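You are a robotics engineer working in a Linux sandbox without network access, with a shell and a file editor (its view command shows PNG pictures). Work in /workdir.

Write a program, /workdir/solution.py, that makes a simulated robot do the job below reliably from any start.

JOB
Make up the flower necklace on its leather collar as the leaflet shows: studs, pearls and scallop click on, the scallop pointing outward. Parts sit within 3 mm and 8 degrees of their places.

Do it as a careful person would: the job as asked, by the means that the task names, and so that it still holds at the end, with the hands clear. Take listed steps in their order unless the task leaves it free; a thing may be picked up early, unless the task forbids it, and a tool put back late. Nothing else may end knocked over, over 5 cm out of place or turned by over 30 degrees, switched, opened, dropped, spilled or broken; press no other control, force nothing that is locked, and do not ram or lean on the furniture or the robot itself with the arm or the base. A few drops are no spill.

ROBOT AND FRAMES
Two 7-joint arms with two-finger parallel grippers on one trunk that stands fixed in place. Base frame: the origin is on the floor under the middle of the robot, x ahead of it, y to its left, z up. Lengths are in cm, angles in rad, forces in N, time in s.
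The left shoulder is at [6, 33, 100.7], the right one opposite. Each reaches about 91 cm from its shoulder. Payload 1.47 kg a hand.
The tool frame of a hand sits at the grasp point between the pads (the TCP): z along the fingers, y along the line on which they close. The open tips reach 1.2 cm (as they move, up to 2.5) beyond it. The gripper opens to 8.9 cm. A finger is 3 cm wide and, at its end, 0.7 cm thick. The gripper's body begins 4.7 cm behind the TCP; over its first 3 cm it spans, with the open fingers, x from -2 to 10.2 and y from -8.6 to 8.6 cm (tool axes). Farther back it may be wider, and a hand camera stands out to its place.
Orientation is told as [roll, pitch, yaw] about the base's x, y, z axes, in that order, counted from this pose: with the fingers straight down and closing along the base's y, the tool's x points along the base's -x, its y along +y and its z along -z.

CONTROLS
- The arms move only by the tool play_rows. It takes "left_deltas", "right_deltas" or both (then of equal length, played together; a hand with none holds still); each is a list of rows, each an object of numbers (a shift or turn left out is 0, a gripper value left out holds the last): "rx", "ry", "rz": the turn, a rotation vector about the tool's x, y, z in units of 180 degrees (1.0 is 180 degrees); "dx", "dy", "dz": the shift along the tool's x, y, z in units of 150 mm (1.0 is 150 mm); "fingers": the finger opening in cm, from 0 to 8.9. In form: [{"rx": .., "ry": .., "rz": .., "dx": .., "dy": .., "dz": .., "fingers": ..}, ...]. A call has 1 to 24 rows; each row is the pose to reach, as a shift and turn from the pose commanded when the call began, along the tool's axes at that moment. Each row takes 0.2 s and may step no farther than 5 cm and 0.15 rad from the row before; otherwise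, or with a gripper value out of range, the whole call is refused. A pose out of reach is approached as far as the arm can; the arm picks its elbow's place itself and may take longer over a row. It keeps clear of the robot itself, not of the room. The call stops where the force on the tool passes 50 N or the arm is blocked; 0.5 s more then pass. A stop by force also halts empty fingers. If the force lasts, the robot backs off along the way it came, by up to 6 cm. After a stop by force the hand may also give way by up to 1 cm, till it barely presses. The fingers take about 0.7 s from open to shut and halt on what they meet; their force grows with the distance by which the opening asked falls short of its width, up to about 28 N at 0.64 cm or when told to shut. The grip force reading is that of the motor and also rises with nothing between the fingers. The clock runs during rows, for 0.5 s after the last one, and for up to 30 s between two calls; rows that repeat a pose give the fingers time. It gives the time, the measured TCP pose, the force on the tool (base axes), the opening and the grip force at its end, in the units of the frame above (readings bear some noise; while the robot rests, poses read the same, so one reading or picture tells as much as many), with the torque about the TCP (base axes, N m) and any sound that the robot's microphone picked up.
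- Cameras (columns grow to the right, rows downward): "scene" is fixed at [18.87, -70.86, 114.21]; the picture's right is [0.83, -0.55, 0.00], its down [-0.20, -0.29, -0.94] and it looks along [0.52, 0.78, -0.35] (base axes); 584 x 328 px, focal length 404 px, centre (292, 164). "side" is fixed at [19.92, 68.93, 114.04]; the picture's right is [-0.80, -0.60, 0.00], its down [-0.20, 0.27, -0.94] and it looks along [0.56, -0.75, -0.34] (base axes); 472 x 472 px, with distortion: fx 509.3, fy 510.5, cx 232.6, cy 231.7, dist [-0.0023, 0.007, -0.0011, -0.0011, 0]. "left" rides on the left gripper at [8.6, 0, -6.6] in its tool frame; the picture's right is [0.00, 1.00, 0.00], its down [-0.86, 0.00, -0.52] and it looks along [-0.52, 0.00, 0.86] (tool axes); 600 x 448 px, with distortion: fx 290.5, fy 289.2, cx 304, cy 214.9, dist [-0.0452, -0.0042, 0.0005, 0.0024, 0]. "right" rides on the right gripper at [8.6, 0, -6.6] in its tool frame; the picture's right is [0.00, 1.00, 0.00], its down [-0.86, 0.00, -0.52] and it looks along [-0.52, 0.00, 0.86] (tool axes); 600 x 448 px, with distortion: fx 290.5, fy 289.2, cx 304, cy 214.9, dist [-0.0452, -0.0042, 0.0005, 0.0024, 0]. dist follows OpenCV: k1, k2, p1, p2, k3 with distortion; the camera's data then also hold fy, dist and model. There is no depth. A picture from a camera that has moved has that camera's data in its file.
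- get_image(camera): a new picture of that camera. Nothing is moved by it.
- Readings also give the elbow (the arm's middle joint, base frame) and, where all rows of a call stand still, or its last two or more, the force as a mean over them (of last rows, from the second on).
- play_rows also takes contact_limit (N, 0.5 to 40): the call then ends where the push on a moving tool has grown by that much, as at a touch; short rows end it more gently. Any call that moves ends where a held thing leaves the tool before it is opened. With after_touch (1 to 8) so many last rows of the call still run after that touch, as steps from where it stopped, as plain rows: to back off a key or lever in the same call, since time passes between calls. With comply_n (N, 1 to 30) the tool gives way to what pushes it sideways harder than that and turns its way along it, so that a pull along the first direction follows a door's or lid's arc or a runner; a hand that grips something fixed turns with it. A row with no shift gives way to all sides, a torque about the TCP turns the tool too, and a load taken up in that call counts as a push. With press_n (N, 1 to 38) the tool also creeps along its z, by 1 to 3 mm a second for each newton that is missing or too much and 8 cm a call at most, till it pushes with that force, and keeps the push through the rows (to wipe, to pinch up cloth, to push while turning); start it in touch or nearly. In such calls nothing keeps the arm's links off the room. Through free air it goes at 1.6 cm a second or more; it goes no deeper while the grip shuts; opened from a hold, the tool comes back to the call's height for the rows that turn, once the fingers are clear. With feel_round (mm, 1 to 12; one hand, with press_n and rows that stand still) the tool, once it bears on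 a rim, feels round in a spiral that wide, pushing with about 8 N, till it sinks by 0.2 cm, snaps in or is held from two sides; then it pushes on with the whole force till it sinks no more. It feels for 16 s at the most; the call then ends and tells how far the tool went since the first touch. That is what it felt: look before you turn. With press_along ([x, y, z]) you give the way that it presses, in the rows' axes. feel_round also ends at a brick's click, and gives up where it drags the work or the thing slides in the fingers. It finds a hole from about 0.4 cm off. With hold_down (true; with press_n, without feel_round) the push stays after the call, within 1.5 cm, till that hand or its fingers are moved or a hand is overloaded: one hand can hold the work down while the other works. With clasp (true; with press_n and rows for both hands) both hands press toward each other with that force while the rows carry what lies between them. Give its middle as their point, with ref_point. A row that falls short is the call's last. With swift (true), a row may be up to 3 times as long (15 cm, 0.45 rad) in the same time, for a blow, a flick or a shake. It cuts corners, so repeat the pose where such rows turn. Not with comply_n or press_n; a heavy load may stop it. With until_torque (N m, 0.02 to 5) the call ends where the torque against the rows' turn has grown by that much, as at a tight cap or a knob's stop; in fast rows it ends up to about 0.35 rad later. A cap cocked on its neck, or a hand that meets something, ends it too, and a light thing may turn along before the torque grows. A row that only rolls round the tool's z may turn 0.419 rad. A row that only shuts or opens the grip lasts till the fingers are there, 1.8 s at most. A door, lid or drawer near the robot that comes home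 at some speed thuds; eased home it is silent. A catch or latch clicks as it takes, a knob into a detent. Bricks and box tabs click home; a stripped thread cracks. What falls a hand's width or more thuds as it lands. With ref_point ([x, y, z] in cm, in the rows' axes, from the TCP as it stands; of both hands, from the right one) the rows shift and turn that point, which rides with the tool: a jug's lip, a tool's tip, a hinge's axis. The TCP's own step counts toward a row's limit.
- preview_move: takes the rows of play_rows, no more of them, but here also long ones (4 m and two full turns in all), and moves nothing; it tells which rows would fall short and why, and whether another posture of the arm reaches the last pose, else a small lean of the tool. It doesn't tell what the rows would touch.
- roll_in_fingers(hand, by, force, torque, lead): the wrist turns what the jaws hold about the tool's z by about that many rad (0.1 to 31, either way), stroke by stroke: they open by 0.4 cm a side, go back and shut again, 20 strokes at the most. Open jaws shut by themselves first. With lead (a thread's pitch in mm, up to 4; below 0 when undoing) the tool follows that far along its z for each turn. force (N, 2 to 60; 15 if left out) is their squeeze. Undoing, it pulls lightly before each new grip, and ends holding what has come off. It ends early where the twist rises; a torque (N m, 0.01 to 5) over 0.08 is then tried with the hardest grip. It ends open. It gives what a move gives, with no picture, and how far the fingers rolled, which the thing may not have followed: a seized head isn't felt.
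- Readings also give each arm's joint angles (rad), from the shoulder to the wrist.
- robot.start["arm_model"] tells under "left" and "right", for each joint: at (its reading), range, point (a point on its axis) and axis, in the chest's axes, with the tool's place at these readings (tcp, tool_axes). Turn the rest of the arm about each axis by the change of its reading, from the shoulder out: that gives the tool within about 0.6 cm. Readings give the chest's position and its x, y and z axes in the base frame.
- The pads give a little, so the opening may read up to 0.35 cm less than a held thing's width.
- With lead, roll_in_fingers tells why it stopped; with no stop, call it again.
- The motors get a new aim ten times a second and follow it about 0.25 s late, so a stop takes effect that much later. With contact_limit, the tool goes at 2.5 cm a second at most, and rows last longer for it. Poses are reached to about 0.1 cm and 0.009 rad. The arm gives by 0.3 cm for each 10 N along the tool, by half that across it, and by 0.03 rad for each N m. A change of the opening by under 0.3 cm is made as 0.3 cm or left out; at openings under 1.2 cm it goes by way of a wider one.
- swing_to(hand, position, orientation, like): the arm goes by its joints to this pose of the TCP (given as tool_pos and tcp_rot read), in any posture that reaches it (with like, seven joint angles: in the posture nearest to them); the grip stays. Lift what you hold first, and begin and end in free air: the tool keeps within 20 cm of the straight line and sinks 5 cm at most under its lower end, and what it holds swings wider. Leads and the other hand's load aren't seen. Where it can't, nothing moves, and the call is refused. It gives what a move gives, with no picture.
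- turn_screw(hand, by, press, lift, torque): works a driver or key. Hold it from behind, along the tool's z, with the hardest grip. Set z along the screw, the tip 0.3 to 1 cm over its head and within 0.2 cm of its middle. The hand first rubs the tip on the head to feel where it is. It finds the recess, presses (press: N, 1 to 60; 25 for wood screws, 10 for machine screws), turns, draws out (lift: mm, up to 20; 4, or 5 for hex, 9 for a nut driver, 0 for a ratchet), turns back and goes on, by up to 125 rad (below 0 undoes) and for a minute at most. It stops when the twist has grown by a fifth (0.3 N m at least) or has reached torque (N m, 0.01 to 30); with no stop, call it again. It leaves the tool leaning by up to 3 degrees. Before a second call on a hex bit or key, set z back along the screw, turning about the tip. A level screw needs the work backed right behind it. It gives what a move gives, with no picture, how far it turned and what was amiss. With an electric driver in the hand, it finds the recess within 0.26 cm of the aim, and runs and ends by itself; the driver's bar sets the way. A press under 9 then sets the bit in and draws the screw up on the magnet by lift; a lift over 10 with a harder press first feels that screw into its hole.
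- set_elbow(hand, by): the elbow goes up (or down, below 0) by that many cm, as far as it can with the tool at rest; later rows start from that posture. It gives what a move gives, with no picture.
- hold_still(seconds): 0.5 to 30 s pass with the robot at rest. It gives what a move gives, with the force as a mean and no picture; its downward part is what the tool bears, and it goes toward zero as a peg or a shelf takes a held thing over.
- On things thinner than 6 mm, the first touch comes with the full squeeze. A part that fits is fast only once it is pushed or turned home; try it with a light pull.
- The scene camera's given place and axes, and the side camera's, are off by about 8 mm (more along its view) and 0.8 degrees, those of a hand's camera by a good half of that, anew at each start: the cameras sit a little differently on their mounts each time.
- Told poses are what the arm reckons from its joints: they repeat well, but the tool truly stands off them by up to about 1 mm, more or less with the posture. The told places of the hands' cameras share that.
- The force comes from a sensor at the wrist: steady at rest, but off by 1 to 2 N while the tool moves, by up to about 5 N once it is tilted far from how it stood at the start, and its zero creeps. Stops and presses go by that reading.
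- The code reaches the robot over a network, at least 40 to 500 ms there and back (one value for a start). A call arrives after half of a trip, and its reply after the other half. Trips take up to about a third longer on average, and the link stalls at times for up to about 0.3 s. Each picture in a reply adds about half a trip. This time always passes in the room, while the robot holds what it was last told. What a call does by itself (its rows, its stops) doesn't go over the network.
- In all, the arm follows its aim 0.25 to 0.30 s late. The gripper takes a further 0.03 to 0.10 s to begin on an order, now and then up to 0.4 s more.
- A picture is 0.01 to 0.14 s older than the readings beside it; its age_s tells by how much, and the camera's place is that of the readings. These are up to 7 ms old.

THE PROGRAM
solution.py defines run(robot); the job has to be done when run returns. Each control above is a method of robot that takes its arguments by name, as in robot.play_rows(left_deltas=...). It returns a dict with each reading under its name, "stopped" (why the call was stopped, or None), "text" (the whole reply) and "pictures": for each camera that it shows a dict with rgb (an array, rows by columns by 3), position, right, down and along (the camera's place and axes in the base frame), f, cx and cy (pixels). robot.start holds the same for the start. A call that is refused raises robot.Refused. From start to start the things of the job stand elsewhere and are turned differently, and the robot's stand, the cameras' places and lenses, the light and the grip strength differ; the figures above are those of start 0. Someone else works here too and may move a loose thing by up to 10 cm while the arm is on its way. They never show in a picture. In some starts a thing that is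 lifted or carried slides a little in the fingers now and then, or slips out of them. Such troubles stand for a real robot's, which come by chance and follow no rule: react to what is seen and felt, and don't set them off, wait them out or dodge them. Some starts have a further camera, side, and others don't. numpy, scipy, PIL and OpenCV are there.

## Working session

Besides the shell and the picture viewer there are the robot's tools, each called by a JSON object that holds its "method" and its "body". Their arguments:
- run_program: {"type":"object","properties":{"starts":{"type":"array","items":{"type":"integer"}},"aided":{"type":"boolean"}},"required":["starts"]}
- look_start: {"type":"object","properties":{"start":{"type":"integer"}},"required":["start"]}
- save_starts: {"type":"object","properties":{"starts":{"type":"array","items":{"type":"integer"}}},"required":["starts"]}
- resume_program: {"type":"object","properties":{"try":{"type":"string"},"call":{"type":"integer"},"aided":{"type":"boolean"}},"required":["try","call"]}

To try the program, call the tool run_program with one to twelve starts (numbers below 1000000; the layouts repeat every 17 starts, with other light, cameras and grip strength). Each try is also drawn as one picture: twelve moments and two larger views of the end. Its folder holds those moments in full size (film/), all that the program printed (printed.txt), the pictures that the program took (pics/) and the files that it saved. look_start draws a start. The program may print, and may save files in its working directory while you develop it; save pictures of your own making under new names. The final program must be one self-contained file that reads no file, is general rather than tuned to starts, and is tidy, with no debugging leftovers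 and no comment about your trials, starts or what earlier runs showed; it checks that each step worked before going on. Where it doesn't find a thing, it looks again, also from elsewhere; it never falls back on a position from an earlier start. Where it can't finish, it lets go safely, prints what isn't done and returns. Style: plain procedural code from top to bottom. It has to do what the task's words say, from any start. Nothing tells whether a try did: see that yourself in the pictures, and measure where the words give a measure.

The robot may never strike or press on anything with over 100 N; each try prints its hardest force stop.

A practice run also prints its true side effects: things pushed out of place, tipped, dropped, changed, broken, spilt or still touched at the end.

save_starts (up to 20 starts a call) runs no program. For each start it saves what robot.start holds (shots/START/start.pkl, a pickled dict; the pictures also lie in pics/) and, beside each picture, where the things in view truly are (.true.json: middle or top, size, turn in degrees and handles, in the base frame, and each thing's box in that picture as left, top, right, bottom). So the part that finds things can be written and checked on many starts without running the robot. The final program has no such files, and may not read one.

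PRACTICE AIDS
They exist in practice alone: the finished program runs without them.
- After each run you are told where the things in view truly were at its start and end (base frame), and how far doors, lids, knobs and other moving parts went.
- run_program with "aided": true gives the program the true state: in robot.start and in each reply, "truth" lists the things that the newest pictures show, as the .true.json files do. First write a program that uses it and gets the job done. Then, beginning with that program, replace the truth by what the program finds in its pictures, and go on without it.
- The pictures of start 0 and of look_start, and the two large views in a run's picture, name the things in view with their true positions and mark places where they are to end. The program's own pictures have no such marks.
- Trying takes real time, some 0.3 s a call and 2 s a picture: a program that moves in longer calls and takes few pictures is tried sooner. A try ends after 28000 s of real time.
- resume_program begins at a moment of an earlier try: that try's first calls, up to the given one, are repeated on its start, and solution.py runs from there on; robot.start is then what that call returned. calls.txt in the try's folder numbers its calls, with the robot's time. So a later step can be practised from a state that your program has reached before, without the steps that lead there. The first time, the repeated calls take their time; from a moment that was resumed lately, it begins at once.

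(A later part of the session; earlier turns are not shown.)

```bash
cd /workdir; cat src/10_base.py src/20_collar.py
```

```text
"""Makes up the flower necklace on its leather collar, in the leaflet's order.

Lengths are in cm, angles in rad. The pose of a thing is [x, y, z, yaw], with z at its underside
(the collar's: at its top). A hand's stance is a heading and a lean: it leans toward its heading
to reach farther, with its camera on that side, so that the camera looks steeply between the pads.
"""
import cv2
import numpy as np
from scipy.ndimage import gaussian_filter, gaussian_filter1d
from scipy.optimize import least_squares
from scipy.spatial import cKDTree
from scipy.spatial.transform import Rotation

UP = np.array([0.0, 0.0, 1.0])
SIDE = {"left": 1.0, "right": -1.0}

# The collar in its own frame (x toward the neck opening): two rows of stitches, and the posts.
_OUT, _IN = np.linspace(-1, 1, 112), np.linspace(-1.797, 1.797, 70)
OUTER_ROW = np.c_[np.polyval([-0.513, 3.932, -14.342, 24.778, -8.713], _OUT ** 2),
                  _OUT * np.polyval([0.09, -1.475, 8.046, -20.937, 21.845], _OUT ** 2)]
INNER_ROW = np.c_[4.335 - 6.223 * np.cos(_IN), 6.223 * np.sin(_IN)]
STITCHES = np.c_[np.r_[OUTER_ROW, INNER_ROW], np.zeros(182)]
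TALL_POSTS = [(1.87, 7.66), (-2.49, 4.955), (-4.3, 0.0), (-2.49, -4.955), (1.87, -7.66)]
PEARL_POSTS = [(5.19, 6.88), (-1.87, 8.54), (-6.745, 3.6), (-6.745, -3.6), (-1.87, -8.54), (5.19, -6.88)]
SCALLOP_POST = (-8.12, 0.0)
TALL, SHORT = 1.45, 0.55
# What stands up from the board, as (x, y, radius, top): collar, neck ring, neck disc, locating pins, posts.
FIXTURES = ([(0.4, 0.0, 9.4, 0.0), (4.335, 0.0, 6.4, 0.0), (4.335, 0.0, 5.85, 0.4)]
            + [(x, y * side, 0.3, 0.3) for x, y in ((-5.95, 7.6), (2.95, 9.5)) for side in (1, -1)]
            + [(x, y, 0.22, TALL) for x, y in TALL_POSTS] + [(x, y, 0.22, SHORT) for x, y in PEARL_POSTS + [SCALLOP_POST]])
TABLE, TRAY, BOARD = -1.6, -0.75, -0.4  # heights of these surfaces from the collar's top
BOARD_HALF = 13.2
LEATHER = np.array([165.0, 112.0, 70.0])  # the collar's colour in neutral light

RADIUS = {"yellow flower": 1.5, "white flower": 1.7, "red flower": 2.0, "stud": 0.71, "pearl": 0.69, "scallop": 0.7}
HEIGHT = {"yellow flower": 0.9, "white flower": 0.9, "red flower": 0.9, "stud": 1.35, "pearl": 1.3, "scallop": 0.9}
ROUND = ("stud", "pearl")
FLOWERS = ["yellow flower", "white flower", "red flower", "white flower", "yellow flower"]
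# The leaflet's steps 2 to 5. Each place is (part, its pose on the collar, height of the post's top).
STEPS = [[(kind, (x, y, 0.0, np.pi / 2), TALL) for kind, (x, y) in zip(FLOWERS, TALL_POSTS)],
         [("stud", (*TALL_POSTS[k], 0.9, 0.0), TALL) for k in (4, 3, 0, 1, 2)],
         [("pearl", (x, y, 0.0, 0.0), SHORT) for x, y in PEARL_POSTS],
         [("scallop", (*SCALLOP_POST, 0.0, np.pi), SHORT)]]
# Spots to look at for parts (ahead of and outward from the collar): first the trays, then all around.
SEARCH = [[(-1, 22), (-3, 38)], [(-2, 2), (-13, 10), (-13, 30), (-5, 48), (8, 33), (8, 15)]]
PARKED = np.array([59.0, 44.0, 96.0])  # where the left hand waits; the right one waits opposite
EASY_POSTURE = [0.1, 0.1, -0.1, 2.0, 0.0, 0.8, 0.0]
ATTEMPTS = 9
GAPE = 1.0  # the fingers open this much wider than a part to take it
TIP_GAP = 0.1  # the finger tips stay this far above a held part's underside
TOUCH_GIVE = 0.14  # by this much the arm reads lower than it is after a light touch
PRESS_POINT = np.array([-0.6, 0.0, 2.47])  # the point of the shut finger tips that presses, in the tool's frame


# ------------------------------------------------------------------ geometry

def wrap(angle, period=2 * np.pi):
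    return (angle + period / 2) % period - period / 2


def toward(heading):
    return np.array([np.cos(heading), np.sin(heading), 0.0])


def turn_z(yaw):
    c, s = np.cos(yaw), np.sin(yaw)
    return np.array([[c, -s, 0.0], [s, c, 0.0], [0.0, 0.0, 1.0]])


def placed(points, pose):
    """Points of a thing's own frame, in the base frame."""
    return np.asarray(points, float) @ turn_z(pose[3]).T + pose[:3]


def on_collar(job, hand, pose):
    """A pose of the collar's frame, in the base frame as this hand sees it."""
    collar = job["collar"][hand]
    return np.r_[placed(pose[:3], collar), collar[3] + pose[3]]


def apart(a, b):
    return np.hypot(a[0] - b[0], a[1] - b[1])


def tool_axes(roll, pitch, yaw):
    return Rotation.from_euler("xyz", [roll, pitch, yaw]).as_matrix() @ np.diag([-1.0, 1.0, -1.0])


def stance(heading, lean):
    return tool_axes(0.0, lean, heading - np.pi)


def heading_of(axes):
    return np.arctan2(axes[0, 1], -axes[1, 1])


def shoulder(hand):
    return np.array([6.0, 33.0 * SIDE[hand], 100.7])


def bearing(hand, point):
    away = point[:2] - shoulder(hand)[:2]
    return np.arctan2(away[1], away[0])


def stretch(hand, position, axes):
    """The least distance from shoulder to wrist for this tool pose; the straight arm spans 64.9."""
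    flange = position - 24.7 * axes[:, 2] - shoulder(hand)
    along = flange @ axes[:, 2]
    return np.hypot(along, np.sqrt(flange @ flange - along ** 2) - 7.6)


def tip_depth(opening):
    """How far the finger tips reach beyond the TCP."""
    return np.interp(opening, [0, 1.4, 2.2, 3.4, 4.6, 6, 8.9], [2.47, 2.53, 2.54, 2.49, 2.37, 2.14, 1.28])


# ------------------------------------------------------------------ motion

def measured(job, hand):
    now = job["now"]
    return np.array(now[hand + "_tool_pos"], float), tool_axes(*now[hand + "_tcp_rot"])


def force(job, hand):
    return np.array(job["now"][hand + "_wrist_force"], float)


def play(job, hand, poses, fingers=None, **options):
    """Plays tool poses as rows. job["aim"] follows the commanded pose, from which rows count."""
    start, axes = job["aim"][hand]
    rows = []
    for position, goal in poses:
        shift = axes.T @ (position - start) / 15.0
        turn = Rotation.from_matrix(axes.T @ goal).as_rotvec() / np.pi
        row = dict(zip(("dx", "dy", "dz", "rx", "ry", "rz"), map(float, np.r_[shift, turn])))
        rows.append(row if fingers is None else dict(row, fingers=float(fingers)))
    try:
        job["now"] = job["robot"].play_rows(**{hand + "_deltas": rows}, **options)
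    except job["robot"].Refused:
        note("REFUSED", rows[:2])  #dbg
        return False
    job["clicks"] += "snap" in job["now"]["text"]
    trace(job, hand, options)  #dbg
    position, axes = measured(job, hand)
    if not job["now"]["stopped"] and np.linalg.norm(position - poses[-1][0]) < 0.2:
        position = (position + poses[-1][0]) / 2
        axes = axes @ Rotation.from_rotvec(Rotation.from_matrix(axes.T @ poses[-1][1]).as_rotvec() / 2).as_matrix()
    job["aim"][hand] = (position, axes)
    return not job["now"]["stopped"]


def move(job, hand, goals, fingers=None, step=3.0, settle=1, **options):
    """Straight moves through the goals, each (position, axes). False if a force stopped them."""
    position, axes = job["aim"][hand]
    poses = []
    for goal, goal_axes in goals:
        turn = Rotation.from_matrix(axes.T @ goal_axes).as_rotvec()
        count = int(max(1, np.ceil(np.linalg.norm(goal - position) / step), np.ceil(np.linalg.norm(turn) / 0.13)))
        for part in np.arange(1, count + 1) / count:
            poses.append((position + (goal - position) * part, axes @ Rotation.from_rotvec(turn * part).as_matrix()))
        position, axes = goal, goal_axes
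    while poses:
        batch, poses = poses[:24 - settle], poses[24 - settle:]
        if not play(job, hand, batch + batch[-1:] * (0 if poses else settle), fingers, **options):
            return False
    return True


def shift(job, hand, by, **options):
    position, axes = job["aim"][hand]
    return move(job, hand, [(position + by, axes)], **options)


def set_fingers(job, hand, opening):
    play(job, hand, [job["aim"][hand]] * 3, opening)


def wrist_twist(job, hand):
    """The hand's heading from the arm's bearing; the wrist's last joint tells which way round."""
    position, axes = job["aim"][hand]
    guess = job["now"][hand + "_joint angles"][6] * SIDE[hand]
    return guess + wrap(heading_of(axes) - bearing(hand, position) - guess)


def travel(job, hand, position, heading, lean, height, **options):
    """Up to the height, across while the wrist turns within its range, and down to the position. True if it arrives."""
    start, axes = job["aim"][hand]
    height = max(height, position[2])
    twist, start_lean = wrist_twist(job, hand), np.arcsin(np.clip(axes[2, 0], -1, 1))
    end_twist = wrap(heading - bearing(hand, position))
    begin, end = np.r_[start[:2], max(height, start[2])], np.r_[position[:2], height]
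    goals = [(begin, axes)] if begin[2] > start[2] + 0.1 else []
    count = int(max(1, np.linalg.norm(end - begin) // 9, abs(end_twist - twist) // 0.5))
    for part in np.arange(1, count + 1) / count:
        point = begin + (end - begin) * part
        goals.append((point, stance(bearing(hand, point) + twist + (end_twist - twist) * part,
                                    start_lean + (lean - start_lean) * part)))
    if height > position[2] + 0.01:
        goals.append((position, stance(heading, lean)))
    moved = move(job, hand, goals, **options)
    if np.linalg.norm(job["aim"][hand][0] - position) > 0.2: note("SHORT", moved, job["aim"][hand][0] - position, position)  #dbg
    return moved and np.linalg.norm(job["aim"][hand][0] - position) < 0.5


def awkward(job, hand):
    """Whether the arm's elbow is turned so far out or in that its joints soon meet their ends."""
    joints = job["now"][hand + "_joint angles"]
    return max(abs(joints[0]), abs(joints[2]), abs(joints[4])) > 1.3 or joints[1] < -0.6


def park(job, hand):
    """Takes a hand up and to its own side, clear of the work and of the other hand. True if it is there."""
    spot = PARKED * [1, SIDE[hand], 1]
    if np.linalg.norm(job["aim"][hand][0] - spot) > 2:
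        shift(job, hand, max(0.0, (spot[2] if awkward(job, hand) else 88.0) - job["aim"][hand][0][2]) * UP)
        if not awkward(job, hand):
            travel(job, hand, spot, 0.0, 0.2, spot[2], step=4.0)
    if job["aim"][hand][0][2] > spot[2] - 5 and (awkward(job, hand) or np.linalg.norm(job["aim"][hand][0] - spot) > 2):
        try:
            job["now"] = job["robot"].swing_to(hand=hand, position=spot.tolist(), orientation=[0.0, 0.2, np.pi], like=EASY_POSTURE)
            trace(job, hand, "swing")  #dbg
            job["aim"][hand] = measured(job, hand)
        except job["robot"].Refused as why:
            print(f"The {hand} arm cannot swing aside: {why}")
            travel(job, hand, spot, 0.0, 0.2, spot[2], step=4.0)
        note("SWUNG", hand, job["aim"][hand][0], job["now"][hand + "_joint angles"])  #dbg
    return np.linalg.norm(job["aim"][hand][0] - spot) < 8


def take_turn(job, hand):
    """Makes room for this hand and eases its posture. False if the other hand stays in the way."""
    if awkward(job, hand):
        park(job, hand)
    return park(job, "left" if hand == "right" else "right")


# ------------------------------------------------------------------ pictures

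def as_shot(picture):
    """A picture with its lens, and its camera's place and axes (rows) as they are told."""
    RAW[0] = picture["rgb"]  #dbg
    place = np.array(picture["position"], float)
    axes = np.array([picture["right"], picture["down"], picture["along"]], float)
    axes = Rotation.from_matrix(axes).as_matrix()
    lens = np.array([[picture["f"], 0, picture["cx"]], [0, picture.get("fy", picture["f"]), picture["cy"]], [0, 0, 1.0]])
    rgb = np.asarray(picture["rgb"], np.float32)
    return {"raw": rgb, "rgb": rgb, "lens": lens, "dist": np.array(picture.get("dist", np.zeros(5)), float),
            "place": place, "axes": axes}


def balanced(shot, gain):
    """The shot without its colour cast. A channel that is burnt out counts as the brightest one."""
    rgb = shot["raw"] * np.float32(gain)
    return dict(shot, rgb=np.where(shot["raw"] > 245, rgb.max(axis=2, keepdims=True), rgb))


def remounted(shot, error):
    """The shot with its camera shifted and turned, in the camera's own axes."""
    return dict(shot, place=shot["place"] + error[:3] @ shot["axes"],
                axes=Rotation.from_rotvec(error[3:]).as_matrix().T @ shot["axes"])


def photo(job, hand):
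    """A new picture from a hand, with the mount's error taken out and with the tool's pose."""
    reply = job["robot"].get_image(camera=hand)
    shot = as_shot(reply["pictures"][hand])
    job["n"] = shot["n"] = job.get("n", 0) + 1  #dbg
    place, axes = shot["place"], shot["axes"]
    position, tool = measured(job, hand)
    job["mount"][hand].append(np.r_[axes @ (position - place), (axes @ tool).ravel()])
    mount = np.median(job["mount"][hand], axis=0)
    shot["tool"] = (place + mount[:3] @ axes, axes.T @ Rotation.from_matrix(mount[3:].reshape(3, 3)).as_matrix())
    shot["opening"] = job["now"][hand + "_grip_width"]
    keep(job, shot, hand, reply)  #dbg
    return remounted(balanced(shot, job["gain"][hand]), job["eye"][hand])


def project(shot, points):
    """Pixels of base-frame points; those that the lens cannot see land far outside the picture."""
    seen = (points - shot["place"]) @ shot["axes"].T
    depth = np.maximum(seen[..., 2], 1e-3)
    x, y = seen[..., 0] / depth, seen[..., 1] / depth
    r2 = np.minimum(x * x + y * y, 2.5)
    k1, k2, p1, p2, k3 = shot["dist"]
    radial = 1 + r2 * (k1 + r2 * (k2 + r2 * k3))
    x, y = np.clip(x, -3, 3), np.clip(y, -3, 3)
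    lens = shot["lens"]
    return np.stack([(x * radial + 2 * p1 * x * y + p2 * (r2 + 2 * x * x)) * lens[0, 0] + lens[0, 2],
                     (y * radial + 2 * p2 * x * y + p1 * (r2 + 2 * y * y)) * lens[1, 1] + lens[1, 2]], axis=-1)


def on_level(shot, pixels, z):
    """Where the rays through the pixels meet the level z."""
    flat = cv2.undistortPoints(np.array(pixels, float).reshape(-1, 1, 2), shot["lens"], shot["dist"]).reshape(-1, 2)
    rays = np.c_[flat, np.ones(len(flat))] @ shot["axes"]
    return shot["place"] + rays * ((z - shot["place"][2]) / np.minimum(rays[:, 2], -1e-3))[:, None]


def sample(image, pixels, outside=0):
    return cv2.remap(image, pixels.astype(np.float32), None, cv2.INTER_LINEAR, borderValue=(outside,) * 4)


def level_grid(middle, half, pitch):
    steps = np.arange(-half, half + pitch / 2, pitch)
    x, y = np.meshgrid(middle[0] + steps, middle[1] + steps, indexing="ij")
    return np.stack([x, y, np.full_like(x, middle[2])], axis=-1)


# ------------------------------------------------------------------ the collar

def match_crescent(shot, middle, half, levels, yaws):
    """Score and rough pose of the tan crescent on its dark board, around the middle."""
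    rgb = cv2.GaussianBlur(shot["rgb"], (0, 0), 1.0)
    tan = (rgb[..., 0] - rgb[..., 2]) / (rgb.sum(axis=2) + 30)
    outline = np.r_[OUTER_ROW * 1.03, (INNER_ROW[::-1] - [4.335, 0]) * 0.96 + [4.335, 0]]
    grids = [level_grid([middle[0], middle[1], z], half + 11, 0.25) for z in levels]
    plans = [sample(tan, project(shot, grid)) for grid in grids]
    best = (-1.0, None)
    for yaw in yaws:
        pattern = np.zeros((89, 89), np.float32)
        corners = (outline @ turn_z(yaw)[:2, :2].T * 4 + 44)[:, ::-1]
        cv2.fillPoly(pattern, [np.int32(corners * 16)], 1, cv2.LINE_8, 4)
        for grid, plan in zip(grids, plans):
            _, score, _, (column, row) = cv2.minMaxLoc(cv2.matchTemplate(plan, pattern, cv2.TM_CCOEFF_NORMED))
            if score > best[0]:
                best = (score, np.r_[grid[row + 44, column + 44], yaw])
    return best


def bright_dots(shot):
    """Sub-pixel places of small pale dots on tan ground."""
    rgb = shot["rgb"]
    pale = cv2.GaussianBlur(np.log(0.6 * rgb[..., 2] + 0.4 * rgb[..., 1] + 15), (0, 0), 1.0)
    xx, yy, xy = (cv2.Sobel(pale, -1, dx, dy, scale=0.25) for dx, dy in ((2, 0), (0, 2), (1, 1)))
    peak = -(xx + yy) / 2
    roundness = peak - np.hypot((xx - yy) / 2, xy)
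    ground = cv2.GaussianBlur(rgb, (0, 0), 2.0)
    found = (peak == cv2.dilate(peak, np.ones((3, 3)))) & (roundness > 0.006) & (peak > 0.015)
    found &= ground[..., 0] > 1.25 * ground[..., 2]
    found &= peak > 0.3 * np.sort(peak[found])[-100:].min(initial=1.0)
    row, column = np.nonzero(found[3:-3, 3:-3])
    row, column = row + 3, column + 3
    middle = peak[row, column]
    dots = []
    for at, before, after in ((column, peak[row, column - 1], peak[row, column + 1]),
                              (row, peak[row - 1, column], peak[row + 1, column])):
        dots.append(at + (after - before) / (2 * (2 * middle - before - after) + 1e-9))
    return np.array(dots).T


def pair_stitches(shot, collar, dots, reach):
    """The stitches that have a dot within reach (pixels), and those dots."""
    gap, nearest = cKDTree(dots).query(project(shot, placed(STITCHES, collar)))
    return STITCHES[gap < reach], dots[nearest[gap < reach]]


def lock_stitches(shot, collar):
    """Pairs stitches with dots from a rough pose, first row to row and then one to one."""
    dots = bright_dots(shot)
    if len(dots) < 40:
        return STITCHES[:0], dots[:0]
    rows = np.r_[OUTER_ROW, INNER_ROW]
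    normals = np.r_[np.gradient(OUTER_ROW, axis=0), np.gradient(INNER_ROW, axis=0)] @ [[0, -1], [1, 0]]
    normals /= np.linalg.norm(normals, axis=1)[:, None]
    tree, error = cKDTree(rows), np.zeros(6)
    stiffness = np.array([0.1, 0.1, 0.1, 3, 3, 1])

    def in_plan(error, pixels):
        return ((on_level(remounted(shot, error), pixels, collar[2]) - collar[:3]) @ turn_z(collar[3]))[:, :2]

    for reach in (0.45, 0.3, 0.2, 0.12, 0.07):
        points = in_plan(error, dots)
        gap, j = tree.query(points)
        near = (gap < 0.25 + reach) & (abs(((points - rows[j]) * normals[j]).sum(axis=1)) < reach)
        j, pixels = j[near], dots[near]
        if len(j) < 30:
            return STITCHES[:0], dots[:0]
        error = least_squares(lambda e: np.r_[((in_plan(e, pixels) - rows[j]) * normals[j]).sum(axis=1), e * stiffness * reach],
                              error, loss="soft_l1", f_scale=reach / 4).x
    shot = remounted(shot, error)
    trials = []
    for yaw in np.arange(-0.06, 0.061, 0.004):
        for sideways in np.arange(-0.12, 0.121, 0.04):
            trial = np.r_[placed([0, sideways, 0], collar), collar[3] + yaw]
            trials.append((len(pair_stitches(shot, trial, dots, 1.0)[0]), tuple(trial)))
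    collar, error = np.array(max(trials)[1]), np.zeros(6)
    for reach in (1.5, 1.0, 0.8):
        stitches, pixels = pair_stitches(remounted(shot, error), collar, dots, reach)
        if len(stitches) < 20:
            break
        error = least_squares(lambda e: (project(remounted(shot, e), placed(stitches, collar)) - pixels).ravel(), error).x
    return stitches, pixels


def solve_mount(views, collar):
    """The camera's mounting error and the collar's pose that explain all the views' stitches."""
    def misfit(x):
        slack = x[10:].reshape(-1, 6)
        pixels = [(project(remounted(remounted(shot, x[:6]), own), placed(stitches, x[6:10])) - dots).ravel()
                  for (shot, stitches, dots), own in zip(views, slack)]
        return np.concatenate(pixels + [(slack * [15, 15, 15, 500, 500, 500]).ravel(), x[:6] * [0.3, 0.3, 0.3, 20, 20, 20]])

    x = least_squares(misfit, np.r_[np.zeros(6), collar, np.zeros(6 * len(views))], x_scale="jac").x
    return x[:6], x[6:10], abs(x[10:].reshape(-1, 6)[:, :3]).max(axis=1)


def track_collar(job, hand, shot):
    """Renews the collar's pose, which has some play between its pins, from the stitches in a picture."""
    home, last, dots = job["home"][hand], job["collar"][hand], bright_dots(shot)
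    if len(dots) < 25:
        return
    points, best = on_level(shot, dots, last[2])[:, :2], (-1.0, last)
    x, y = home[:2, None, None] + np.mgrid[-30:31, -30:31] * 0.02
    for yaw in home[3] + np.arange(-20, 21) * 0.004:  # each pair of a dot and a stitch votes for a shift
        shifts = (points[:, None] - placed(STITCHES, np.r_[home[:3], yaw])[:, :2]).reshape(-1, 2)
        votes = gaussian_filter(np.histogram2d(*shifts[abs(shifts).max(axis=1) < 0.61].T, 61, [(-0.61, 0.61)] * 2)[0], 2.0)
        votes *= np.exp(-2 * ((x - last[0]) ** 2 + (y - last[1]) ** 2 + (7 * (yaw - last[3])) ** 2))
        if votes.max() > best[0]:
            best = (votes.max(), np.array([x.flat[votes.argmax()], y.flat[votes.argmax()], last[2], yaw]))
    pose = best[1]
    for reach in (2.0, 1.3, 1.0):
        stitches, pixels = pair_stitches(shot, pose, dots, reach)
        if len(stitches) < 25:
            note("no stitches", len(stitches))  #dbg
            return
        pose = least_squares(lambda x: np.r_[(project(shot, placed(stitches, x)) - pixels).ravel(), 3 * (x[2] - home[2])],
                             pose, loss="soft_l1", f_scale=0.3).x
    note("collar", len(stitches), pose[:3], "%.3f" % pose[3])  #dbg
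    if apart(pose, home) < 0.7 and abs(pose[3] - home[3]) < 0.09:
        job["collar"] = {name: first + (pose - home) * [1, 1, name == hand, 1] for name, first in job["home"].items()}


def look_from(job, hand, camera, heading, lean):
    """A picture with the hand's camera at that place, or as near to it as the arm reaches."""
    axes = stance(heading, lean)
    position = camera - axes @ [8.6, 0, -6.6]
    inward = -toward(bearing(hand, position))
    while stretch(hand, position, axes) > 63.5 and apart(position, shoulder(hand)) > 40:
        position = position + 0.5 * inward
    travel(job, hand, position, heading, lean, job["collar"][hand][2] + 7, fingers=8.9, settle=2)
    return photo(job, hand)


def look_down(job, hand, spot, heading=None, lean=0.45):
    return look_from(job, hand, spot[:3] + 19 * UP, bearing(hand, spot) if heading is None else heading, lean)


def look_at(job, hand, target, heading, lean, distance):
    return look_from(job, hand, target - distance * stance(heading, lean) @ [-0.52, 0, 0.855], heading, lean)


def find_collar(job):
    """A rough pose of the collar from the fixed cameras, or else from a hand over the table; or None."""
    best = (0.6, None)
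    for camera in [name for name in ("side", "scene", "right", "left") if name in job["robot"].start["pictures"]]:
        if camera in SIDE:
            travel(job, camera, np.array([58.0, 14.0 * SIDE[camera], 98.0]), 0.0, 0.55, 98.0)
        shot = as_shot(job["robot"].get_image(camera=camera)["pictures"][camera])
        found = match_crescent(shot, (68.0, 0.0), 22, np.arange(72.0, 80.1, 2.0), np.arange(-np.pi, np.pi, 0.1))
        note("rough", camera, *found)  #dbg
        best = max(best, found, key=lambda match: match[0])
        if camera in SIDE:
            park(job, camera)
        if best[0] > 0.8:
            break
    return best[1]


def calibrate(job, hand, nearer):
    """Looks at the collar from several sides to learn the camera's true mount and its colour cast."""
    collar, views, leather = job["collar"][hand], [], []
    ahead = bearing(hand, collar)
    for twist, lean, distance in ((0, 0.3, 21), (0, 0.6, 16.5), (1.3, 0.4, 16), (1.3, 0.1, 16), (0, 0.05, 16),
                                  (-1.3, 0.1, 16), (-1.3, 0.4, 16), (-0.6, 0.3, 15), (0.6, 0.3, 15), (0, 0.2, 15)):
        shot = look_at(job, hand, placed([-3.0, 0, 0], collar), ahead + twist, lean, distance - nearer)
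        spread = 0.2 if leather else np.pi
        score, rough = match_crescent(shot, collar, 3 if leather else 8, collar[2] + np.arange(-5, 5.1, 0.5),
                                      collar[3] + np.arange(-spread, spread, 0.05))
        if score < 0.6:
            continue
        if not leather:
            collar = job["collar"][hand] = rough
        patch = project(shot, level_grid(placed([-5.8, 0, 0], rough), 2.0, 0.2))
        leather.append(np.median(sample(shot["raw"], patch), axis=(0, 1)))
        job["gain"][hand] = LEATHER / np.maximum(np.median(leather, axis=0), 1)
        stitches, dots = lock_stitches(balanced(shot, job["gain"][hand]), rough)
        note("view", hand, shot["n"], score, rough, len(stitches))  #dbg
        if len(stitches) >= 70:
            views.append((shot, stitches, dots))
        if len(views) >= 7:
            break
    while len(views) >= 4:
        error, collar, slack = solve_mount(views, collar)
        note("mount", hand, error, collar, slack, np.median(leather, axis=0))  #dbg
        if slack.max() < 0.08:
            job["eye"][hand], job["collar"][hand], job["home"][hand] = error, collar, collar
            return True
        del views[slack.argmax()]
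    return False
```

```bash
cd /workdir; cat src/30_parts.py src/40_plan.py
```

```text
# ------------------------------------------------------------------ the parts

def lathe(profile, at=(0.0, 0.0, 0.0)):
    return np.array([radius * toward(angle) + z * UP + at for radius, z in profile for angle in np.arange(24) * np.pi / 12])


def dome(radius, foot, top, power=2.0):
    angles = np.linspace(0, 1.5, 7)
    return list(zip(radius * np.cos(angles) ** (2 / power), foot + (top - foot) * np.sin(angles) ** (2 / power)))


def convex_pieces(kind):
    """A part's shape in its own frame, as clouds of points whose hulls make it up."""
    if kind == "pearl":
        return [lathe([(0.467, 0.0), (0.618, 0.3)] + dome(0.679, 0.595, 1.29, 2.36))]
    if kind == "stud":
        return [lathe([(0.665, 0.44)] + dome(0.67, 0.62, 1.32, 2.7))]
    if kind == "scallop":
        fan = [(1.07, 0, 0) + 2.165 * toward(a) for a in np.linspace(-1.025, 1.025, 9)] + [(0.55, 0.63, 0), (0.55, -0.63, 0)]
        return [lathe(dome(0.712, 0.78, 0.9)), np.r_[fan, fan + 0.72 * UP]]
    petal = dome(0.356 * RADIUS[kind], 0.477, 0.96) + dome(0.356 * RADIUS[kind], 0.477, 0.0)[1:]
    return [lathe(petal, 0.65 * RADIUS[kind] * toward(k * np.pi / 3)) for k in range(6)] + [lathe([(0.65, 0.0), (0.65, 0.9)])]


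SHAPES = {kind: convex_pieces(kind) for kind in RADIUS}


def finger_points(narrowest, widest):
    """Points (tool frame) on the ends of the two fingers, as they move between these openings."""
    tip = tip_depth(narrowest)
    one = np.array([(x, y, tip - up) for x in np.linspace(-1.5, 1.5, 13) for up, thick in ((0, 0.68), (0.9, 0.8), (1.8, 1.1), (3.6, 1.1))
                    for y in np.linspace(narrowest / 2, widest / 2 + thick, 4)])
    return one, one * [1, -1, 1]


def silhouette(shot, kind, pose):
    """The points of a part (own frame) that form its outline in a picture, and the outline's normals."""
    hulls = []
    position, axes = shot["tool"]
    fingers = [position + side @ axes.T for side in finger_points(shot["opening"], shot["opening"] + 0.3)]
    for piece in SHAPES[kind] + fingers:
        flat = project(shot, placed(piece, pose) if len(hulls) < len(SHAPES[kind]) else piece)
        order = cv2.convexHull(np.float32(flat), returnPoints=False).ravel()
        order = np.r_[order, order[0]]
        sides = np.diff(flat[order], axis=0)
        lengths = np.linalg.norm(sides, axis=1) + 1e-9
        hulls.append((piece[order], flat[order], np.r_[0, np.cumsum(lengths)], sides @ [[0, -1], [1, 0]] / lengths[:, None]))
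    points, normals = [], []
    for hull in hulls[:len(SHAPES[kind])]:
        corners, _, way, outward = hull
        marks = np.linspace(0, way[-1], int(np.clip(way[-1] / 1.3, 8, 200)), endpoint=False)
        along = np.stack([np.interp(marks, way, corners[:, k]) for k in range(3)], axis=1)
        pixels, free = project(shot, placed(along, pose)), np.ones(len(marks), bool)
        for other in hulls:
            if other is not hull and other[0][:, 2].max() > corners[:, 2].min():
                free &= (pixels @ other[3].T - (other[1][:-1] * other[3]).sum(axis=1)).max(axis=1) > 1.0
        points.append(along[free])
        normals.append(outward[np.searchsorted(way, marks, "right") - 1][free])
    return np.concatenate(points), np.concatenate(normals)


def nearest_edges(shot, kind, pixels, normals, reach):
    """The sharpest change of colour along each normal (for a stud: the end of turquoise), and whether there is one."""
    if not len(pixels):
        return pixels, np.zeros(0, bool)
    steps = np.arange(-reach - 1, reach + 1.01, 0.25)
    lines = np.float32(pixels[:, None] + normals[:, None] * steps[:, None])
    tones = np.sqrt(np.maximum(cv2.remap(shot["rgb"], lines, None, cv2.INTER_CUBIC), 0) + 10)
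    tones = tones - 0.5 * tones.mean(axis=2, keepdims=True)
    change = tones[:, 8:] - tones[:, :-8]
    change = change @ [0.8, -0.5, -0.3] if kind == "stud" else np.linalg.norm(change, axis=2)
    change = gaussian_filter1d(change, 1.5, axis=1)
    best = change.argmax(axis=1)
    found = (best > 0) & (best < change.shape[1] - 1) & (change.max(axis=1) > 0.5)
    return pixels + normals * steps[4 + best, None], found


def fit_part(shots, kind, pose, z_slack=0.001, yaw_slack=3.0):
    """The pose whose outline suits the pictures best, and the share of the outline that they confirm."""
    start = pose = np.array(pose, float)
    stiffness = np.array([0.3, 0.3, 1 / z_slack, 1e3 if kind in ROUND else 1 / yaw_slack])
    for reach in (4, 3, 2, 1.5):
        gaps, slopes, count = [], [], 0
        for shot in shots:
            points, normals = silhouette(shot, kind, pose)
            pixels = project(shot, placed(points, pose))
            edges, found = nearest_edges(shot, kind, pixels, normals, reach)
            nudged = np.array([project(shot, placed(points, pose + nudge)) for nudge in np.eye(4) * 1e-3])
            gaps.append(((edges - pixels) * normals).sum(axis=1)[found])
            slopes.append(((nudged - pixels) * normals * 1e3).sum(axis=2).T[found])
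            count += len(points)
        gaps, slopes, step = np.concatenate(gaps), np.concatenate(slopes), np.zeros(4)
        for _ in range(6):
            weighted = slopes.T / (1 + ((gaps - slopes @ step) * 3 / reach) ** 2)
            step = np.linalg.solve(weighted @ slopes + np.diag(stiffness ** 2), weighted @ gaps + stiffness ** 2 * (start - pose))
        pose = pose + step
    return pose, (abs(gaps - slopes @ step) < (1.5 if kind == "scallop" else 1.0)).sum() / max(count, 25)


def colour_maps(rgb):
    """Where a plan view (0.1 cm a pixel) has each of the parts' colours."""
    tone = np.log(rgb + 8)
    warm, gold = tone[..., 0] - tone[..., 1], tone[..., 1] - tone[..., 2]
    ground = cv2.medianBlur(np.uint8(np.clip(rgb[..., 2], 0, 255)), 61)
    white = (abs(warm - 0.05) < 0.15) & (abs(gold - 0.05) < 0.16) & (rgb[..., 2] > 1.3 * ground + 5)
    pink = (abs(warm - 0.37) < 0.23) & (gold < 0.22) & (rgb[..., 0] > 85)
    return {"red flower": (warm > 0.6) & (gold < 0.5), "white flower": white, "yellow flower": (gold > 0.72) & (warm < 0.45),
            "scallop": pink | white, "stud": warm < -0.45, "pearl": white}


def spot_parts(shot, middle, half, least):
    """The parts within half of the middle, about on its level, of whose outline the picture confirms that share."""
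    grid = level_grid(middle[:3] + 0.6 * UP, half + 3, 0.1)
    maps = colour_maps(sample(shot["rgb"], project(shot, grid)))
    away = np.hypot(*np.mgrid[-30:31, -30:31]) * 0.1
    angles = np.arange(72) * np.pi / 36
    parts = []
    for kind, colour in maps.items():
        radius = 1.35 if kind == "scallop" else RADIUS[kind]
        inner, outer = away < 0.75 * radius, abs(away - 1.2 * radius - 0.25) < 0.2
        score = cv2.filter2D(np.float32(colour), -1, inner / inner.sum() - outer / outer.sum())
        score = cv2.GaussianBlur(score, (0, 0), 1.5)[30:-30, 30:-30]
        for _ in range(24):
            _, best, _, (column, row) = cv2.minMaxLoc(score)
            if best < 0.55:
                break
            cv2.circle(score, (column, row), int(15 * radius), 0, -1)
            row, column = row + 30, column + 30
            pose = np.r_[grid[row, column, :2], middle[2], 0.0]
            if kind in ("pearl", "scallop") and any(name == "white flower" and apart(pose, other) < 1.7 for name, other in parts):
                continue
            around = (np.c_[np.sin(angles), np.cos(angles)] * 10)[None]
            if kind == "scallop":
                cap = sample(np.float32(maps["yellow flower"]), around * 1.8 + [column, row])[0]
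                if cap.sum() < 2:
                    continue
                pose[3] = np.angle(-cap @ np.exp(1j * angles))
                pose[:3] -= 1.85 * toward(pose[3])
            elif "flower" in kind:
                petals = sample(np.float32(colour), around * 0.9 * radius + [column, row])[0]
                pose[3] = np.angle(petals @ np.exp(6j * angles)) / 6
            pose, support = fit_part([shot], kind, pose, z_slack=0.15)
            if kind == "scallop":  # its ribs can pass for its sides
                fits = [fit_part([shot], kind, pose + [0, 0, 0, turn], z_slack=0.15) for turn in (0, -0.12, 0.12, -0.24, 0.24)]
                pose, support = max(fits, key=lambda fit: fit[1])
            SEEN.append((kind, pose, best, support))  #dbg
            if support > least:
                parts.append((kind, pose))
    return parts

# ------------------------------------------------------------------ what lies where

def note_parts(job, hand, shot, middle, half):
    """Renews the list of loose parts around the middle from a picture."""
    seen = spot_parts(shot, middle, half, 0.63)
    for name, pose, _ in job["done"]:
        pixel = project(shot, on_collar(job, hand, pose)[:3] + 0.6 * UP)
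        alike = ("pearl", name) if name == "white flower" else (name,)
        seen = [(kind, part) for kind, part in seen
                if kind not in alike or apart(part, on_level(shot, pixel, part[2] + 0.6)[0]) > RADIUS[name] + 0.3]
    kept = [(kind, pose) for kind, pose in job["loose"] if apart(pose, middle) > 4.0
            and not any(kind == name and apart(pose, other) < 1.3 for name, other in seen)]
    job["loose"] = kept + seen


def note_ledges(job, hand, shot, middle):
    """Notes where the felt of a tray or the board lies around the middle: they stand above the table."""
    collar = job["collar"][hand]
    grid = level_grid([middle[0], middle[1], collar[2] + TRAY], 4.8, 0.4)
    rgb = sample(cv2.GaussianBlur(shot["rgb"], (0, 0), 2.0), project(shot, grid))
    points = grid[(rgb[..., 0] < 1.1 * rgb[..., 2]) & (rgb[..., 2] > 45)]
    points = points[np.hypot(*(points - middle[:3])[:, :2].T) > 2.0]
    board = abs((points - collar[:3]) @ turn_z(collar[3])[:, 1]) < BOARD_HALF + 0.5
    job["ledges"] = [(x, y, 0.4 if high else 0.9, collar[2] + (BOARD if high else TRAY)) for (x, y, _), high in zip(points, board)]


def obstacles(job, hand):
    """All known things as upright cylinders: rows of x, y, radius and top."""
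    things = list(job["ledges"])
    for x, y, radius, top in FIXTURES:
        x, y, top = placed([x, y, top], job["collar"][hand])
        things.append((x, y, radius, top))
    for kind, pose in job["loose"] + [(kind, on_collar(job, hand, pose)) for kind, pose, _ in job["done"]]:
        things.append((pose[0], pose[1], RADIUS[kind], pose[2] + HEIGHT[kind]))
        if kind == "scallop":
            things.append((*placed([1.7, 0, 0], pose)[:2], 1.75, pose[2] + 0.75))
    return np.array(things)


def safe_height(job, hand, start, end):
    """A level that is clear of everything near the line from start to end."""
    things = obstacles(job, hand)
    line = np.linspace(start[:2], end[:2], 30)
    near = np.linalg.norm(things[:, None, :2] - line, axis=2).min(axis=1) - things[:, 2] < 4.5
    return max([start[2], end[2], *things[near, 3]]) + 0.7


# ------------------------------------------------------------------ choosing a stance

def rate_stances(job, hand, point, in_tool, openings, headings, lean):
    """How well each heading suits for bringing a point of the tool to the point: reach and room for the fingers."""
    things = obstacles(job, hand)
    away = np.hypot(*(things[:, :2] - point[:2]).T)
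    own = (away < 0.6) | ((away < 2.0) & (things[:, 2] == 1.75))
    things = things[~own & (away - things[:, 2] < 5) & (things[:, 3] > point[2] - (0.6 if openings[1] == 0 else -0.2))]
    fingers = np.concatenate(finger_points(*openings)) - in_tool * [1, 0, 1]
    merits = []
    for heading in headings:
        axes = stance(heading, lean)
        twist, span = abs(wrap(heading - bearing(hand, point))), stretch(hand, point - axes @ in_tool, axes)
        if twist > 2.6 or span > 63.3:
            merits.append(-np.inf)
            continue
        spots = (point + fingers @ axes.T)[:, None]
        beside = np.linalg.norm(spots[..., :2] - things[:, :2], axis=2) - things[:, 2]
        room = np.maximum(beside, 1.5 * (spots[..., 2] - things[:, 3])).min(initial=0.4)
        merits.append(4 * room - 0.2 * twist - 5 * (twist > 1.8) - 0.3 * max(0, span - 62))
    return np.array(merits)


def grasp_point(job, hand, kind, lean):
    """Where in the tool's frame a part's underside is to lie: near the lower corner of the leaning fingers."""
    ahead, up = np.array([np.cos(lean), 0, np.sin(lean)]), np.array([np.sin(lean), 0, -np.cos(lean)])
    widest = (0.48 if "flower" in kind else 0.63) - TIP_GAP  # the pads reach 0.25 below the part's widest level
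    inset = np.clip((widest * np.cos(lean) - 0.25) / np.sin(lean), 0.05, 0.35 if kind == "scallop" else 1.1)
    return np.array([-1.5, job["middle"][hand], tip_depth(2 * RADIUS[kind])]) + inset * ahead - TIP_GAP * up


def plan_grasp(job, hand, kind, pose, goal):
    """(heading to pick, heading to place, lean), or None. One lean for both keeps the part upright."""
    width, best = 2 * RADIUS[kind], (-np.inf, None)
    turns = np.pi + np.arange(1 if kind == "scallop" else 48) * np.pi / 24
    # A flower's headings fall in groups by how the petals meet the pads; two opposite tips hold best.
    insecure = 0.2 * (np.arange(8) - 4) ** 2 if "flower" in kind else np.zeros(1)
    groups = len(insecure)
    for lean in (0.15, 0.22, 0.29, 0.36, 0.43, 0.5, 0.58, 0.68, 0.8):
        in_tool = grasp_point(job, hand, kind, lean)
        picks = rate_stances(job, hand, pose[:3], in_tool, (width, width + GAPE), pose[3] + turns, lean).reshape(-1, groups)
        puts = rate_stances(job, hand, goal[:3], in_tool, (width, width + 0.6), goal[3] + turns, lean).reshape(-1, groups)
        picks += job["vary"] * job["dice"].random(picks.shape)
        merits = picks.max(axis=0) + puts.max(axis=0) - insecure - 1.5 * abs(lean - 0.3)
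        k = merits.argmax()
        if merits[k] > best[0]:
            best = (merits[k], (pose[3] + turns[picks[:, k].argmax() * groups + k], goal[3] + turns[puts[:, k].argmax() * groups + k], lean))
    note("plan", kind, best[0], best[1] and np.r_[wrap(np.array(best[1][:2])), best[1][2]])  #dbg
    return best[1]


def plan_press(job, hand, top):
    """(heading, lean) for pressing on a part's top with the shut fingers, as upright as the arm's reach allows."""
    headings, best = bearing(hand, top) + np.arange(-9, 10) * 0.15, (-np.inf, (bearing(hand, top), 0.45))
    for lean in np.arange(0.02, 0.6, 0.05):
        merits = rate_stances(job, hand, top, PRESS_POINT, (0, 0), headings, lean) - 2 * lean
        if merits.max() > best[0]:
            best = (merits.max(), (headings[merits.argmax()], lean))
    return best[1]
```

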